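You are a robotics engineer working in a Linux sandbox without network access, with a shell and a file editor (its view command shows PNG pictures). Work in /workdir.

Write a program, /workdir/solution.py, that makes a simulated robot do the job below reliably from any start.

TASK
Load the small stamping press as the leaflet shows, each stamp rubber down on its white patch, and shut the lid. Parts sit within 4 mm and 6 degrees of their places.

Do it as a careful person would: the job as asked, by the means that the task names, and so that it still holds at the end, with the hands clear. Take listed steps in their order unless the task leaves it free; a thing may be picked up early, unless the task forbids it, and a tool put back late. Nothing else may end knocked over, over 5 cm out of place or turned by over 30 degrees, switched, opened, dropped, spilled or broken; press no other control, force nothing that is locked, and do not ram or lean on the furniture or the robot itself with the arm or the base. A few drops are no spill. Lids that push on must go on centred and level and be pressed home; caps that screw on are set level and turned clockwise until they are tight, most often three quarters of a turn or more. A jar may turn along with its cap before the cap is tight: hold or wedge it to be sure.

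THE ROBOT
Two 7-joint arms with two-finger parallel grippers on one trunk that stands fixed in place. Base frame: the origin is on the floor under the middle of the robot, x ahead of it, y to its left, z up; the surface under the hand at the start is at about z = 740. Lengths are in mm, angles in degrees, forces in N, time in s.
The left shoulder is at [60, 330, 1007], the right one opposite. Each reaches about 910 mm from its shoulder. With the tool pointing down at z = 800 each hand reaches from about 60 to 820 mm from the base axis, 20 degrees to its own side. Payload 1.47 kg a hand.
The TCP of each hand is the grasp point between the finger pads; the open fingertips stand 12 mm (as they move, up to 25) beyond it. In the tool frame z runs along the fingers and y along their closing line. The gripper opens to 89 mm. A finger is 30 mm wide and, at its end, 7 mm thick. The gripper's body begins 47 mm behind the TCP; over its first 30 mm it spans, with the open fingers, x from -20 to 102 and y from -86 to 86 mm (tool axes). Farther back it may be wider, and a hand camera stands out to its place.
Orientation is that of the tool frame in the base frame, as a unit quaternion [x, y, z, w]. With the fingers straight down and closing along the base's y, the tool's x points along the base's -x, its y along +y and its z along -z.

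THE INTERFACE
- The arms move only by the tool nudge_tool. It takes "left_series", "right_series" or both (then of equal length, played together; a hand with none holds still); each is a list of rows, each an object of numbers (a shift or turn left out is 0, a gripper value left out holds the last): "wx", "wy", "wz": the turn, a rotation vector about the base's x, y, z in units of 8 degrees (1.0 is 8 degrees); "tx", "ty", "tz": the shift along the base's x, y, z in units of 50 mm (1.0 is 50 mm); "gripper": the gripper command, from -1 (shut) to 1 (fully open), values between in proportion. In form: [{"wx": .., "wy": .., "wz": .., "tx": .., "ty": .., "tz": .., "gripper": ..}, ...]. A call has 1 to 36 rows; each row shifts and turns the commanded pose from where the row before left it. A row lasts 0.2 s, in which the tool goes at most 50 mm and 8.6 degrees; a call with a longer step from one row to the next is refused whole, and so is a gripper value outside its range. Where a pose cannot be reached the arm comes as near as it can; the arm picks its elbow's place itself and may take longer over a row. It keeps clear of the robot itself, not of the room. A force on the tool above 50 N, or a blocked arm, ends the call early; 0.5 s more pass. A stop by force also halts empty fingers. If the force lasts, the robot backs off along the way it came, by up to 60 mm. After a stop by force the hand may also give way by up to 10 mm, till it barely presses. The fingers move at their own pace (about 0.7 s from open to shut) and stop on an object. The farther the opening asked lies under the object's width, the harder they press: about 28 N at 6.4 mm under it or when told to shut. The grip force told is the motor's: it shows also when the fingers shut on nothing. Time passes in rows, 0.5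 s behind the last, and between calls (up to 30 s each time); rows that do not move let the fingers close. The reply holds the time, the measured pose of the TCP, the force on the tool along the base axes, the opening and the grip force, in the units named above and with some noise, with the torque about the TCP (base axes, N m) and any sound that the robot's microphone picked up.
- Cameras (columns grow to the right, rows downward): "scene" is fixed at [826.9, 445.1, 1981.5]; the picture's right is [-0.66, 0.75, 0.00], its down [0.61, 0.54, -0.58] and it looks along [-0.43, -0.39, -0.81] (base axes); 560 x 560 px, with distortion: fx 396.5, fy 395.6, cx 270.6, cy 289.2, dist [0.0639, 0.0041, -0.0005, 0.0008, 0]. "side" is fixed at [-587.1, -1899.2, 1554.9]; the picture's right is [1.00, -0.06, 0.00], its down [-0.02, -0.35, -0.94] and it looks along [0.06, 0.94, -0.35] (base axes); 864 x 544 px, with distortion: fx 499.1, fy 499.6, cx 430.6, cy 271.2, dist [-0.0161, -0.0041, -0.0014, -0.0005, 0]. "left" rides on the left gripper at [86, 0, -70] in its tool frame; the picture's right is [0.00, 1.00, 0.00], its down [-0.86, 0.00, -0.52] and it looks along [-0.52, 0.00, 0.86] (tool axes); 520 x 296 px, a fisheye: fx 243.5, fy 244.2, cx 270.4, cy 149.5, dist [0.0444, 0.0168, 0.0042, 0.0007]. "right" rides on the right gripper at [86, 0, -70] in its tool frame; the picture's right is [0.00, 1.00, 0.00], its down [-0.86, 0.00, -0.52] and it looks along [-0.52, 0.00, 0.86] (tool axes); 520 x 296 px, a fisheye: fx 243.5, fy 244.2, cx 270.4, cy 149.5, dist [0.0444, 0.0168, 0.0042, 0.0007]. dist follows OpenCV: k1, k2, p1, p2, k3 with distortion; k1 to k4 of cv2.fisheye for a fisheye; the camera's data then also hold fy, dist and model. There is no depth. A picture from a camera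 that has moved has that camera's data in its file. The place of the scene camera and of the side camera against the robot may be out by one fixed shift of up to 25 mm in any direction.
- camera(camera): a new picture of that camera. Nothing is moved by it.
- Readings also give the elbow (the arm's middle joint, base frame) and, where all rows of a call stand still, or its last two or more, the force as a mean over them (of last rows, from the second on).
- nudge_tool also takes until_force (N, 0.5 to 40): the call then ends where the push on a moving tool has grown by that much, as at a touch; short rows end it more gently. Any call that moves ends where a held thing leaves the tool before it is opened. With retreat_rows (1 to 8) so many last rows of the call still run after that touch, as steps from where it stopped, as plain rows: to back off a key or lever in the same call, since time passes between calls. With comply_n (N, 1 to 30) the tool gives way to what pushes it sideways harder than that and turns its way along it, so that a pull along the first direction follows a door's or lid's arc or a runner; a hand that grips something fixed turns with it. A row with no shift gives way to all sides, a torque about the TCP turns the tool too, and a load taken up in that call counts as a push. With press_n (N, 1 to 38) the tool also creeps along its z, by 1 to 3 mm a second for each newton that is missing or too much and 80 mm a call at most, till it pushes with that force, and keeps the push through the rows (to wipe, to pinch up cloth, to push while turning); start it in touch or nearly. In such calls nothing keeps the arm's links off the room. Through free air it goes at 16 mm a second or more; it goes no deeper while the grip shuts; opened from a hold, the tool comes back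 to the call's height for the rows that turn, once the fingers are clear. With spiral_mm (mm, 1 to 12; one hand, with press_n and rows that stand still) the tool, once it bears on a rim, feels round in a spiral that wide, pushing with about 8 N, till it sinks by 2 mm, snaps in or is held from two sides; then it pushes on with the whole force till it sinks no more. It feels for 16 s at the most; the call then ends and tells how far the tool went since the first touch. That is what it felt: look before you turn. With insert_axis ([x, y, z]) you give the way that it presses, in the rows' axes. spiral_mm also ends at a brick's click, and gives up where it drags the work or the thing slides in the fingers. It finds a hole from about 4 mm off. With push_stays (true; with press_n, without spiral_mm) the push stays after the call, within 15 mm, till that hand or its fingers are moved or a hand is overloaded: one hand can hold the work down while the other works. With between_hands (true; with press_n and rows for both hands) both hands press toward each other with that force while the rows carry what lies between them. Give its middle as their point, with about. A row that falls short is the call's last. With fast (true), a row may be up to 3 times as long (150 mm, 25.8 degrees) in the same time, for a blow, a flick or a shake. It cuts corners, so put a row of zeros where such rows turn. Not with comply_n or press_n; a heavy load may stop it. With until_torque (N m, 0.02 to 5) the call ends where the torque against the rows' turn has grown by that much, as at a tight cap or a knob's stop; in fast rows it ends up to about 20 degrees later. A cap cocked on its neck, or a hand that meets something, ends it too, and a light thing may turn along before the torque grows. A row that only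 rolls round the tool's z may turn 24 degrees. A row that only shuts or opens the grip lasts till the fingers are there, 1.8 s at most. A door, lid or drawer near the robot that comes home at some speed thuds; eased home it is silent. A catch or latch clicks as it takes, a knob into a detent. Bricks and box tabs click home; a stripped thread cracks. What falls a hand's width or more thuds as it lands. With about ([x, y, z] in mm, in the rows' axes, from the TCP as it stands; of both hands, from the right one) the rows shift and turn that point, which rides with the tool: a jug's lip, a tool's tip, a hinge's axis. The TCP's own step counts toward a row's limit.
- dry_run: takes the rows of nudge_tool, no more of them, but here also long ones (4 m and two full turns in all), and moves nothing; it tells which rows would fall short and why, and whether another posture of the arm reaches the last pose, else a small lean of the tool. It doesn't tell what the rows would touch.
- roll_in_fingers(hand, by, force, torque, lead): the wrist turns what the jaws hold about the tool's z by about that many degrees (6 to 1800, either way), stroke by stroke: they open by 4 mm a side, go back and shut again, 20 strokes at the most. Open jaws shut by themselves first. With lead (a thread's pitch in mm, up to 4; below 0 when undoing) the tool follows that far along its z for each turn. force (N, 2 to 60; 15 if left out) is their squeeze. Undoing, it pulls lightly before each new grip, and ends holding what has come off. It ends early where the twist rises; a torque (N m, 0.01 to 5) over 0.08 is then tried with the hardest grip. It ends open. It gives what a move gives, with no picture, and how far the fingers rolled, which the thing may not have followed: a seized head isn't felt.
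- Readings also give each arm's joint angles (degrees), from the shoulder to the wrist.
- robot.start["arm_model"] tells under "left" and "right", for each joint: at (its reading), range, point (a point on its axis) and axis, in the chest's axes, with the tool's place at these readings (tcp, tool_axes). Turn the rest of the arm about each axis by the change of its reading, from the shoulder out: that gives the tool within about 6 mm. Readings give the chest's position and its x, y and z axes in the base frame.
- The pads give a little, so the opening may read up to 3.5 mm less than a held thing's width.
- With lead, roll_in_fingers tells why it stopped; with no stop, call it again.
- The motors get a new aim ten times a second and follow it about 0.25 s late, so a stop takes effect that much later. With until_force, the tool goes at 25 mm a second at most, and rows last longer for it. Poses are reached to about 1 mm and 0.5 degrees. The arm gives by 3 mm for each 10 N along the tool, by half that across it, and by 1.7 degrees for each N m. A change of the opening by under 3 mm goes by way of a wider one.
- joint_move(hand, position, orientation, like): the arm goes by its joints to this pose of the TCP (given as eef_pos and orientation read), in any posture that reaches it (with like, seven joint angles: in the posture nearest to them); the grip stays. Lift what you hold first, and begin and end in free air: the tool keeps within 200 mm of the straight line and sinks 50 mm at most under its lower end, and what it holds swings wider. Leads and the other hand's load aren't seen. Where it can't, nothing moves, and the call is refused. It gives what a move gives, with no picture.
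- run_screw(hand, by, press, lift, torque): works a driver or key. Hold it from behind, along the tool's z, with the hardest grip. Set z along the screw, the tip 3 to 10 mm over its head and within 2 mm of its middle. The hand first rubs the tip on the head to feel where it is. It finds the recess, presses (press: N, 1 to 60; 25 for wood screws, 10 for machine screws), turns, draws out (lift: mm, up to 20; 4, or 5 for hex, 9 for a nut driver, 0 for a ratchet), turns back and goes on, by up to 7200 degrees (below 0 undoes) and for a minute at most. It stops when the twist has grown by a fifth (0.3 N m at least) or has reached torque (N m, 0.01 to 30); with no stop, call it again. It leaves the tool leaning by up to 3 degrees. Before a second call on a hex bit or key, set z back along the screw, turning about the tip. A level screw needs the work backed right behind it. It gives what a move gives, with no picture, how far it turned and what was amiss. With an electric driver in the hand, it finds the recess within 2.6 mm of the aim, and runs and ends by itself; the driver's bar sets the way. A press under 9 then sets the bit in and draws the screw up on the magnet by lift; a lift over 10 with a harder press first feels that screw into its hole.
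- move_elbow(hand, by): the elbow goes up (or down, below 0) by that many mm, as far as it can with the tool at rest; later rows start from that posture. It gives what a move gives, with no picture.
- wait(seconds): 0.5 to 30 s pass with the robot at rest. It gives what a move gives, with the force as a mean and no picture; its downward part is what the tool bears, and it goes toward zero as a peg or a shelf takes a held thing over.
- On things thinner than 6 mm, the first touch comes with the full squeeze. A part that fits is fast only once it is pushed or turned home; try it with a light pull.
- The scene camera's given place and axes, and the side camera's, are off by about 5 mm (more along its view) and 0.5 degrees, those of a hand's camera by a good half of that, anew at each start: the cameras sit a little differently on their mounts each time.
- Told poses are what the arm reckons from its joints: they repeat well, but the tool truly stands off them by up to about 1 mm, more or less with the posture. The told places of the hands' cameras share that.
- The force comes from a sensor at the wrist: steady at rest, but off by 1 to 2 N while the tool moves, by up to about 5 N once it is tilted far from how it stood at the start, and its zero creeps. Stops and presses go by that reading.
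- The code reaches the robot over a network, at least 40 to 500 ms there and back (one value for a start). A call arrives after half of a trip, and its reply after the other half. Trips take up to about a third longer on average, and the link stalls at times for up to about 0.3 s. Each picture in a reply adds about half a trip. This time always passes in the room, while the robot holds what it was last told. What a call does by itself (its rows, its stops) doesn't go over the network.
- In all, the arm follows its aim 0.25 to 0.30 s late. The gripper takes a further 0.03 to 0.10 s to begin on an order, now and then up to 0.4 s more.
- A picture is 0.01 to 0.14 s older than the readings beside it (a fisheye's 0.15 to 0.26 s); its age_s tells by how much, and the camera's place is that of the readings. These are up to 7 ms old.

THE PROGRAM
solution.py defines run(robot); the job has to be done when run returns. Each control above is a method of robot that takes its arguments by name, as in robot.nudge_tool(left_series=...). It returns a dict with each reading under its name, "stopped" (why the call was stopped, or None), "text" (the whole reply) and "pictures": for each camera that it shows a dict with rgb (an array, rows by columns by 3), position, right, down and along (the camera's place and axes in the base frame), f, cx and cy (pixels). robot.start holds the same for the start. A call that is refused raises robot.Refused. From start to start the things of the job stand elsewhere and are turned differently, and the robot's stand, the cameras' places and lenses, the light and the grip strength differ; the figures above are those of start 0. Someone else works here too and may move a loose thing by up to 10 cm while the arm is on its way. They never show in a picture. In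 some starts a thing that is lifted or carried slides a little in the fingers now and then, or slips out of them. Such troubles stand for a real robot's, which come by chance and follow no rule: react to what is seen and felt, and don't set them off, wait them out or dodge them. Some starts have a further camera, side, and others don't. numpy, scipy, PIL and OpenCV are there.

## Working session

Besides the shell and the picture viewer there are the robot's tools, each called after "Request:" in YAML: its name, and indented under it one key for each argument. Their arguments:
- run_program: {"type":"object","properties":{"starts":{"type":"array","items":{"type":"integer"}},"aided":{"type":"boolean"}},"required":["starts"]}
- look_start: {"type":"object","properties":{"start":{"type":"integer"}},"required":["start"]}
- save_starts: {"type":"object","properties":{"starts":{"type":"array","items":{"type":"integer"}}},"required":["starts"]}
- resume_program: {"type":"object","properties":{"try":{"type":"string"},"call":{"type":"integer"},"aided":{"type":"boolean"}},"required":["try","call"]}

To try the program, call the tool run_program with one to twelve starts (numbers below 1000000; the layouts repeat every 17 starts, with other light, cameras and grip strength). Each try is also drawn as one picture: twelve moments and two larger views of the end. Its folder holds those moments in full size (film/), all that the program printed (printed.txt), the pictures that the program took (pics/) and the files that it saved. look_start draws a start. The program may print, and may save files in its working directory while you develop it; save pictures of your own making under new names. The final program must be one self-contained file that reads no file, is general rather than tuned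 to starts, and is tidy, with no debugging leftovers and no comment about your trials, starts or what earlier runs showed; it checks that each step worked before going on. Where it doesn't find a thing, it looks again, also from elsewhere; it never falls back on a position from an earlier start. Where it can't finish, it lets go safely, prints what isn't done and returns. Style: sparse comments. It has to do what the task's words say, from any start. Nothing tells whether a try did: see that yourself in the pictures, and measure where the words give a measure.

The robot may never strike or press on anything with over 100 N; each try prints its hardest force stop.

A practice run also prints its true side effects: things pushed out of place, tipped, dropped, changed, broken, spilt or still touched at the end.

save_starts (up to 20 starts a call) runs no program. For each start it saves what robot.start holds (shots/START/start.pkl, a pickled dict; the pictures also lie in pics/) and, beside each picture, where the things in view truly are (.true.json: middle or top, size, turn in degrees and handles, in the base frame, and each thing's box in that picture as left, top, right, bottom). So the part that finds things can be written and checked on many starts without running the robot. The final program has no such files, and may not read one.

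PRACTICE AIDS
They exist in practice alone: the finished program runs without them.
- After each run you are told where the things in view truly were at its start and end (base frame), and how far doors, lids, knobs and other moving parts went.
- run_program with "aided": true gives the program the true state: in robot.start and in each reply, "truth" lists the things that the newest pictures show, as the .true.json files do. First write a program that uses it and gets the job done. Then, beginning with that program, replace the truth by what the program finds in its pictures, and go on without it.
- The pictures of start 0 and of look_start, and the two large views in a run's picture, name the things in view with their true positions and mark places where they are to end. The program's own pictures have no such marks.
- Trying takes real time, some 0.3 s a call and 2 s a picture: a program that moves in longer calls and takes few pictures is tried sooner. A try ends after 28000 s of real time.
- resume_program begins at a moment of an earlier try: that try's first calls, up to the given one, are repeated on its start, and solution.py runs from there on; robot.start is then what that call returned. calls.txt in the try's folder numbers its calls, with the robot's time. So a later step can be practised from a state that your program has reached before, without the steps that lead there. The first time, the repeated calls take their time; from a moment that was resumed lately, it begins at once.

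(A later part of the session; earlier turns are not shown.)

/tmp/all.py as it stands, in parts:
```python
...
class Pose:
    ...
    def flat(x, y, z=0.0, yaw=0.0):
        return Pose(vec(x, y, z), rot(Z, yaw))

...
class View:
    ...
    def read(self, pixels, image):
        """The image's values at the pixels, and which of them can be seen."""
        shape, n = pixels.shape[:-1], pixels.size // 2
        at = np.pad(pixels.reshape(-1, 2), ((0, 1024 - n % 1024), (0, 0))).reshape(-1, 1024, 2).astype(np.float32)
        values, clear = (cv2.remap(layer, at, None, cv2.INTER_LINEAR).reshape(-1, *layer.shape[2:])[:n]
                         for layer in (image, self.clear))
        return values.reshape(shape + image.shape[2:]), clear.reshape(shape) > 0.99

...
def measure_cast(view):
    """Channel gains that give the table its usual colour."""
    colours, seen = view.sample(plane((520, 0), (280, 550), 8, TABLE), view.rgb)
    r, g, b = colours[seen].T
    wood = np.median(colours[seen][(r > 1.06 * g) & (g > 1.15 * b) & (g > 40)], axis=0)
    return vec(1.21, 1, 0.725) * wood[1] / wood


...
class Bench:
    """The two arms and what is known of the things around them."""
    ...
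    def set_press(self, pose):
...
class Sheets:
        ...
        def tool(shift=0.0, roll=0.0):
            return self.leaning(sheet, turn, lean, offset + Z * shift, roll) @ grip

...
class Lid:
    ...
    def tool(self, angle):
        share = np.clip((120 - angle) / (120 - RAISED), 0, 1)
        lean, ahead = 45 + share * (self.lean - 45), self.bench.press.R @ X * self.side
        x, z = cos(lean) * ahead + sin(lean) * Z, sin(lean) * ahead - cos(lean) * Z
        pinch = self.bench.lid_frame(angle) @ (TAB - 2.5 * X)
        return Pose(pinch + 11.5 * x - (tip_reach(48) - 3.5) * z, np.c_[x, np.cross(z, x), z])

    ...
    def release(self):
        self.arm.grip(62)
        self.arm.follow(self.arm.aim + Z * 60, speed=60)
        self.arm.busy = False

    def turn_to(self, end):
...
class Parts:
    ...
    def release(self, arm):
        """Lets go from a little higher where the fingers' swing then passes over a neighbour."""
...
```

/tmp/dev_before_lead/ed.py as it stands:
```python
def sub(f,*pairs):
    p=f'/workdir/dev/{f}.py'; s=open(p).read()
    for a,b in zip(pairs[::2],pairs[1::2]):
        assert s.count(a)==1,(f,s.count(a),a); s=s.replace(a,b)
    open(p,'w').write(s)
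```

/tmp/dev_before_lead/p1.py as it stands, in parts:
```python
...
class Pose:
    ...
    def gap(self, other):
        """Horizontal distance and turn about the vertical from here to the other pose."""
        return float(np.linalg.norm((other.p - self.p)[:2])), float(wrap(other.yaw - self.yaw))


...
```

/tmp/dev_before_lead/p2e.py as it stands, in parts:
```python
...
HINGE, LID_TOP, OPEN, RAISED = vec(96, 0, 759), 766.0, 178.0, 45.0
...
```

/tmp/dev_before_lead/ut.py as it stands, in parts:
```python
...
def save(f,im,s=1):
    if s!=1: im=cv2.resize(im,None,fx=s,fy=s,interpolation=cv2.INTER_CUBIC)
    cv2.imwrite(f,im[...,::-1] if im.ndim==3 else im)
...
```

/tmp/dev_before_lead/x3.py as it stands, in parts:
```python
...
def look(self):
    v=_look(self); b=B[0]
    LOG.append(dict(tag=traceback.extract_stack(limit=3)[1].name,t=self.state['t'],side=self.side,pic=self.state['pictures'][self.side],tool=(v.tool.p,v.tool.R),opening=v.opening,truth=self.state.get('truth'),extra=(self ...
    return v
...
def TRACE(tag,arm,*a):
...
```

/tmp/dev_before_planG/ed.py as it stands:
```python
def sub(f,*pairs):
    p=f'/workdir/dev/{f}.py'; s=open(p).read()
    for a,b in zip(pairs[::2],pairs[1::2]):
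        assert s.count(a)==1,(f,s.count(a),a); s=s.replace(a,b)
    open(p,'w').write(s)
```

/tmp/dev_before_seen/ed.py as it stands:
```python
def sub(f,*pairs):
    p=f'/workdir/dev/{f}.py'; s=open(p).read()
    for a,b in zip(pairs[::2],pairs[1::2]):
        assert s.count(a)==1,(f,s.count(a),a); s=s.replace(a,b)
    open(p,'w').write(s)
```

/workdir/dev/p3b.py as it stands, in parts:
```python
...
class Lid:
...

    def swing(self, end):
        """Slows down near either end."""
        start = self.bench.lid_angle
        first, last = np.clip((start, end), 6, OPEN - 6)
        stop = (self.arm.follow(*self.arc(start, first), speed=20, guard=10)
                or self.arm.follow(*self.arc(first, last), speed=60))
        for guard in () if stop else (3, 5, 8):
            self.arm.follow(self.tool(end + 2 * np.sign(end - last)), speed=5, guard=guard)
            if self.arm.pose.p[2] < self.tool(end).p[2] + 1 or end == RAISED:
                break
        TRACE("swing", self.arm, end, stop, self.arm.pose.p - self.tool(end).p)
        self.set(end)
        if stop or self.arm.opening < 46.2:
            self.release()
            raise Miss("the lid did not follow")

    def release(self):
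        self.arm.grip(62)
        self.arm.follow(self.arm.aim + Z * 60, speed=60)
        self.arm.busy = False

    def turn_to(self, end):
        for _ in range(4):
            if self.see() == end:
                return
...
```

Request:
resume_program:
  try: "102_start552"
  call: 540

```text
start 552: the program ran to its end; ended at 853 s after 2 calls; force stops 1, the hardest at 50 N; side effects: wp lid is still touched; picture: runs/103_start552/film.png
truly, at the start (base frame, mm): small stamping press middle [524.0, -30.0, 749.0], turned 114.0 degrees; daisy rubber stamp middle [695.0, 362.0, 752.0], turned 90.0 degrees; butterfly rubber stamp middle [695.0, 298.0, 752.0], turned 90.0 degrees; star rubber stamp middle [696.0, 234.0, 752.0], turned 90.0 degrees; leaf rubber stamp middle [628.0, 370.0, 752.0], turned 90.0 degrees; heart rubber stamp middle [627.0, 322.0, 752.0], turned 90.0 degrees; greeting rubber stamp middle [628.0, 248.0, 752.0], turned 90.0 degrees; teal magnet middle [761.0, 440.0, 744.0], turned 138.0 degrees; teal magnet middle [723.0, 46.0, 744.0], turned -56.0 degrees; teal magnet middle [721.0, 110.0, 744.0], turned 83.0 degrees; teal magnet middle [678.0, 143.0, 744.0], turned 109.0 degrees; lilac card panel middle [578.0, -309.0, 803.0], turned -95.0 degrees; magnetic grid sheet middle [574.0, -349.0, 820.0], turned -95.0 degrees; thick foam pad middle [570.0, -389.0, 820.0], turned 85.0 degrees; sheet holder middle [574.0, -349.0, 756.0], turned -95.0 degrees; purple napkin middle [623.0, -535.0, 764.0], its own corners [[561.0, -467.0, 744.0], [558.0, -581.0, 744.0], [683.0, -576.0, 744.0], [646.0, -508.0, 788.0]], 30% lying open
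truly, at the end (base frame, mm): small stamping press middle [524.0, -30.0, 749.0], turned 114.0 degrees; daisy rubber stamp middle [520.0, -79.0, 754.0], turned -66.0 degrees; butterfly rubber stamp middle [487.0, -38.0, 754.0], turned -80.0 degrees; star rubber stamp middle [532.0, -17.0, 754.0], turned -66.0 degrees; leaf rubber stamp middle [578.0, -68.0, 754.0], turned -45.0 degrees; heart rubber stamp middle [565.0, -37.0, 754.0], turned -66.0 degrees; greeting rubber stamp middle [601.0, -16.0, 754.0], turned -65.0 degrees; teal magnet middle [481.0, -3.0, 753.0], turned -155.0 degrees; teal magnet middle [563.0, 35.0, 753.0], turned 25.0 degrees; teal magnet middle [458.0, -53.0, 753.0], turned 114.0 degrees; teal magnet middle [479.0, -102.0, 753.0], turned 114.0 degrees; lilac card panel middle [549.0, -42.0, 750.0], turned 114.0 degrees; magnetic grid sheet middle [525.0, -34.0, 749.0], turned 114.0 degrees; thick foam pad middle [525.0, -33.0, 746.0], turned 114.0 degrees; small press lid middle [479.0, 69.0, 855.0], turned to 98.2 degrees (shut 0.0, open 178.0); stamp board middle [610.0, 300.0, 744.0], turned -90.0 degrees
truly, parts that move: small press lid turns from 0 (shut) to 178 (open) degrees: 178 at the start, 98.1 to 178 on the way, 98.2 at the end
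t: 852.6
left_eef_pos: [260.1, 390.3, 1079.7]
left_orientation: [1.0, 0.003, 0.001, -0.001]
left_ft_force: [0.4, -0.2, -0.8]
left_torque: [0.04, 0.05, 0.01]
left_opening: 88.4
left_gripper_force: 0.0
left_joint angles: [-15.7, -53.3, -0.5, 139.1, -0.5, 94.1, -15.8]
left_elbow: [-136.1, 274.8, 1224.1]
right_eef_pos: [476.4, 74.4, 975.7]
right_orientation: [0.504, 0.774, 0.207, -0.323]
right_ft_force: [1.3, 0.6, -1.5]
right_torque: [-0.09, 0.01, 0.13]
right_opening: 48.1
right_gripper_force: 12.0
right_joint angles: [33.3, 18.0, -4.8, 101.7, 51.8, 67.2, -109.4]
right_elbow: [180.0, -257.1, 1270.0]
right joints allow a turn about the tool's z of: [290.0, -70.0]
chest position: [-0.2, 0.0, 1006.9]
chest axes: [[1.0, 0.0, 0.0], [0.0, 1.0, 0.0], [0.0, 0.0, 1.0]]
stops so far: 1, the hardest at 50 N
stopped in row 32 (right hand): the force on the tool passed its limit at 50 N (the readings are from after the stop); the commanded pose is now the measured one
```

```bash
cd /workdir && ls runs/103_start552/pics; python3 - <<'E'
from PIL import Image
import glob
f=sorted(glob.glob('/workdir/runs/103_start552/pics/*.png'))
s=[x for x in f if 'scene' in x][-1]; r=[x for x in f if 'right' in x][-1]
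a=Image.open(s).crop((180,180,420,420)).resize((600,600),Image.LANCZOS); b=Image.open(r); b=b.resize((b.width*2,b.height*2),Image.LANCZOS)
im=Image.new('RGB',(a.width+b.width,600)); im.paste(a,(0,0)); im.paste(b,(600,0)); im.save('/tmp/v.png')
E
grep -l "passed its limit" runs/*/trace.txt | tr '\n' ' '; grep -h -E "swing" runs/0[5-9]*/trace.txt runs/1*/trace.txt | awk '{print $4}' | sort | uniq -c
```

```text
595_scene.json
595_scene.png
596_right.json
596_right.png
runs/102_start552/trace.txt     259 None
      1 stopped
```

View /tmp/v.png

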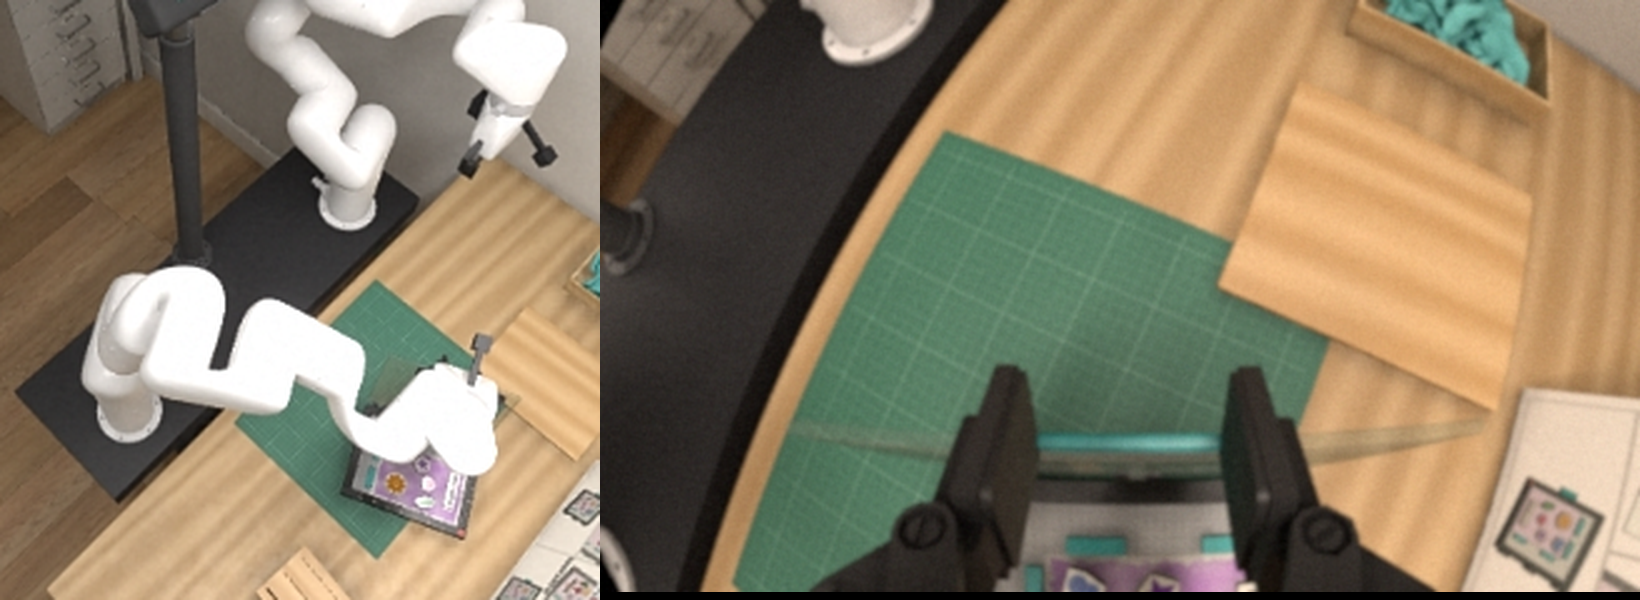

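```bash
cd /workdir && python3 - <<'E'
exec(open('dev/ed.py').read())
sub('p3b','''    def swing(self, end):
        """Slows down near either end."""
        start = self.bench.lid_angle
        first, last''','''    def sweep(self, start, end):
        """Slows down near either end. Returns why it was stopped, or None."""
        first, last''')
sub('p3b','''        self.set(end)
        if stop or self.arm.opening < 46.2:
            self.release()
''','''        self.set(end)
        return stop

    def swing(self, end):
        """A lid that is stopped on its way is laid down again, so that it does not fall."""
        start = self.bench.lid_angle
        stop = self.sweep(start, end)
        if stop and self.arm.opening >= 46.2:
            reached = min(np.linspace(start, end, 90), key=lambda angle: self.tool(angle).gap(self.arm.pose)[0])
            self.sweep(reached, OPEN if start else 0.0)
        if stop or self.arm.opening < 46.2:
            self.release()
''')
E
cat > dev/x_lid.py <<'E'

def _run(robot):
    b=Bench(robot); TRACE('start',b); lid=Lid(b)
    for arm in (b.left,b.right): arm.gain=measure_cast(arm.look())
    b.set_press(Pose.flat(524,-30,0,114.3)@Pose.flat(-3.5,0))
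    lid.arm,lid.side,lid.lean=b.right,1,45
    reached=min(np.linspace(178,0,90),key=lambda angle: lid.tool(angle).gap(b.right.pose)[0])
    print('reached',reached,lid.tool(reached).gap(b.right.pose))
    print(lid.sweep(reached,OPEN),b.right.opening); lid.release(); lid.turn_to(0.0); print('shut')
E
sh mk.sh dev/x3.py dev/x_lid.py
```

```text
(no output)
```

Request:
resume_program:
  try: "102_start552"
  call: 540
  aided: true

```text
start 552: the program ran to its end; ended at 920 s after 32 calls; force stops 1, the hardest at 50 N; side effects: none; picture: runs/104_start552/film.png
truly, at the start (base frame, mm): small stamping press middle [524.0, -30.0, 749.0], turned 114.0 degrees; daisy rubber stamp middle [695.0, 362.0, 752.0], turned 90.0 degrees; butterfly rubber stamp middle [695.0, 298.0, 752.0], turned 90.0 degrees; star rubber stamp middle [696.0, 234.0, 752.0], turned 90.0 degrees; leaf rubber stamp middle [628.0, 370.0, 752.0], turned 90.0 degrees; heart rubber stamp middle [627.0, 322.0, 752.0], turned 90.0 degrees; greeting rubber stamp middle [628.0, 248.0, 752.0], turned 90.0 degrees; teal magnet middle [761.0, 440.0, 744.0], turned 138.0 degrees; teal magnet middle [723.0, 46.0, 744.0], turned -56.0 degrees; teal magnet middle [721.0, 110.0, 744.0], turned 83.0 degrees; teal magnet middle [678.0, 143.0, 744.0], turned 109.0 degrees; lilac card panel middle [578.0, -309.0, 803.0], turned -95.0 degrees; magnetic grid sheet middle [574.0, -349.0, 820.0], turned -95.0 degrees; thick foam pad middle [570.0, -389.0, 820.0], turned 85.0 degrees; sheet holder middle [574.0, -349.0, 756.0], turned -95.0 degrees; purple napkin middle [623.0, -535.0, 764.0], its own corners [[561.0, -467.0, 744.0], [558.0, -581.0, 744.0], [683.0, -576.0,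 744.0], [646.0, -508.0, 788.0]], 30% lying open
truly, at the end (base frame, mm): small stamping press middle [524.0, -30.0, 749.0], turned 114.0 degrees; daisy rubber stamp middle [520.0, -79.0, 754.0], turned -66.0 degrees; butterfly rubber stamp middle [487.0, -37.0, 754.0], turned -81.0 degrees; star rubber stamp middle [532.0, -16.0, 754.0], turned -66.0 degrees; leaf rubber stamp middle [578.0, -68.0, 754.0], turned -45.0 degrees; heart rubber stamp middle [565.0, -37.0, 754.0], turned -66.0 degrees; greeting rubber stamp middle [601.0, -16.0, 754.0], turned -65.0 degrees; teal magnet middle [481.0, -2.0, 753.0], turned -155.0 degrees; teal magnet middle [563.0, 35.0, 753.0], turned 24.0 degrees; teal magnet middle [458.0, -52.0, 753.0], turned 114.0 degrees; teal magnet middle [478.0, -102.0, 753.0], turned 114.0 degrees; lilac card panel middle [549.0, -42.0, 750.0], turned 114.0 degrees; magnetic grid sheet middle [525.0, -34.0, 749.0], turned 114.0 degrees; small press lid middle [526.0, -34.0, 761.0], turned to -0.2 degrees (shut 0.0, open 178.0); press leaflet middle [855.0, 15.0, 873.0], turned -90.0 degrees; sheet holder middle [574.0, -349.0, 756.0], turned -95.0 degrees
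truly, parts that move: small press lid turns from 0 (shut) to 178 (open) degrees: 98.1 at the start, -0.3 to 178 on the way, -0.2 at the end
reached 98.0 (2.0764536474299167, -0.6149000223549024)
None 48.1
shut
fo? gr0.9 li0.4 te2.2 te1.0 te1.8 te2.4 st0.4 bu1.0 da1.0 gr1.0 le0.3 he0.8 lid[-0.2]
```

```bash
cd /workdir && sh final.sh && python3 dev/lint.py; diff /tmp/solution_final_b.py solution.py; cp solution.py /tmp/solution_final_d.py; awk 'length>120' solution.py | wc -l; grep -c TRACE solution.py; cat dev/j2.py
```

```text
2192 solution.py
once: ['__matmul__', '__add__']
undefined: {'trouble'}
doubt 862 unused {'views', 'pose'}
templates 918 unused {'close'}
attr never read: set()
758c758
<     """A sheet that lies on the press, in the press's frame."""
---
>     """A sheet that lies on the press over the well's middle, in the press's frame."""
774,775c774,776
<             middle = rot(Z, yaw) @ vec(column - half, row - half, 0) * step
<             found.append((score[row, column], press @ Pose.flat(*middle[:2], RIM, yaw)))
---
>             middle = vec(column - half, row - half, 0) * step
>             if (np.abs(middle) < sheet.half).all():
>                 found.append((score[row, column], press @ Pose.flat(0, 0, RIM, yaw) @ Pose.flat(*middle)))
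1375a1377,1389
>     def corner_card(self, within=1.2):
>         """A card on the rim is first drawn to the middle, and one that lies askew is straightened on one wall."""
>         for attempt in range(8):
>             view, card = self.see_card(), self.card
>             distance, turn = card.gap(CORNERED)
>             if distance < within + 0.2 * attempt and abs(turn) < 1 + 0.1 * attempt:
>                 return view
>             on_rim = not self.placed and (np.abs(Box(card, CARD.half).corners()[:, :2]) > WELL + 2.5).any()
>             shift = -card.p if on_rim else np.minimum(CORNERED.p - card.p, -0.3) * (1, abs(turn) < 2.5, 0)
>             beyond = 4 if on_rim else 6 + min(abs(turn), 8)
>             self.slide(card.p, CARD_TOP, shift + unit(shift) * beyond, turn, 50)
>         raise Trouble("the card does not stay in the corner")
> 
1410c1424
<             self.corner_card()
---
>             self.bench.corner_card()
1562a1577
>         """Works the sheet down into the well, by sight and by feel in turn."""
1564c1579
<         for _ in range(8):
---
>         for attempt in range(10):
1572c1587
<             if proud < 0.7 * (RIM - sheet.rest) or not self.square_up(sheet):
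---
>             if proud < 0.7 * (RIM - sheet.rest) or attempt % 2 or not self.square_up(sheet):
1577,1590d1591
<     def corner_card(self, within=1.2):
<         """A card on the rim is first drawn to the middle, and one that lies askew is straightened on one wall."""
<         for attempt in range(8):
<             self.bench.see_card()
<             card = self.bench.card
<             distance, turn = card.gap(CORNERED)
<             if distance < within + 0.2 * attempt and abs(turn) < 1 + 0.1 * attempt:
<                 return
<             on_rim = not self.bench.placed and (np.abs(Box(card, CARD.half).corners()[:, :2]) > WELL + 2.5).any()
<             shift = -card.p if on_rim else np.minimum(CORNERED.p - card.p, -0.3) * (1, abs(turn) < 2.5, 0)
<             beyond = 4 if on_rim else 6 + min(abs(turn), 8)
<             self.bench.slide(card.p, CARD_TOP, shift + unit(shift) * beyond, turn, 50)
<         raise Trouble("the card does not stay in the corner")
< 
1652,1654c1653,1654
<     def swing(self, end):
<         """Slows down near either end."""
<         start = self.bench.lid_angle
---
>     def sweep(self, start, end):
>         """Slows down near either end. Returns why it was stopped, or None."""
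1662a1663,1671
>         return stop
> 
>     def swing(self, end):
>         """A lid that is stopped on its way is laid down again, so that it does not fall."""
>         start = self.bench.lid_angle
>         stop = self.sweep(start, end)
>         if stop and self.arm.opening >= 46.2:
>             reached = min(np.linspace(start, end, 90), key=lambda angle: self.tool(angle).gap(self.arm.pose)[0])
>             self.sweep(reached, OPEN if start else 0.0)
2091a2101,2110
>     def review(self, within):
>         """Strikes off the parts that are out of place. The card is put right first, as long as it is bare."""
>         if any(place.kind is not MAGNET for place in self.placed):
>             view = self.bench.see_card()
>         else:
>             view = self.bench.corner_card(2.2 if len(self.placed) == 4 else 1.2)
>         for place, part in list(self.placed.items()):
>             if not self.check(view, part, place, within):
>                 del self.placed[place]
> 
2093c2112,2115
<         for attempt in range(12):
---
>         """Magnets that lie amiss in the well are taken out, and all is looked over before one is set again.
>         The next aim makes up for a part of the miss along the card's edge."""
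>         shaken, lead = False, 0.0
>         for attempt in range(14):
2094a2117,2119
>                 if shaken and not any(self.in_well(magnet.pose.p) for magnet in self.loose(MAGNET)):
>                     shaken = False
>                     self.review(3.4)
2097c2122,2126
<                 goals = [self.goal(place) @ Pose.flat(0, 0, 0, turn) for turn in turns]
---
>                 goals = [self.goal(place) @ Pose.flat(lead, 0, 0, turn) for turn in turns]
>                 if part.kind is MAGNET and self.in_well(part.pose.p):
>                     shaken = True
>                     if self.relay(part, goals):
>                         continue
2106a2136,2138
>                     miss = self.goal(place).inv @ part.pose.p
>                     if part.kind is MAGNET and np.linalg.norm(miss) < 5:
>                         lead = np.clip(lead - 0.6 * miss[0], -2, 2)
2127c2159
<         for within in (3.0, 3.2, 3.4, 3.7):
---
>         for within in (3.0, 3.2, 3.4, 3.6, 3.7):
2131,2134c2163
<             view = self.bench.see_card()
<             for place, part in list(self.placed.items()):
<                 if not self.check(view, part, place, within):
<                     del self.placed[place]
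---
>             self.review(within)
2154d2182
<         sheets.corner_card(2.2)
0
0
"""rows: start; press; daisy; butterfly; star; leaf; heart; greeting; 4 magnets; card; grid; pad  (x y yaw each)"""
import sys; sys.path.insert(0,'dev'); from judge import *
N=['small stamping press','daisy','butterfly','star','leaf','heart','greeting']+['teal']*4+['lilac','grid','foam']; Zs=[749]+[754]*6+[753]*4+[750,749,746]
for l in sys.stdin:
    f=l.strip().split(';')
    if len(f)>2: print(f[0],judge('; '.join(f'{n} middle [{v.split()[0]}, {v.split()[1]}, {z}], turned {v.split()[2]}' for n,z,v in zip(N,Zs,f[1:]))))
```

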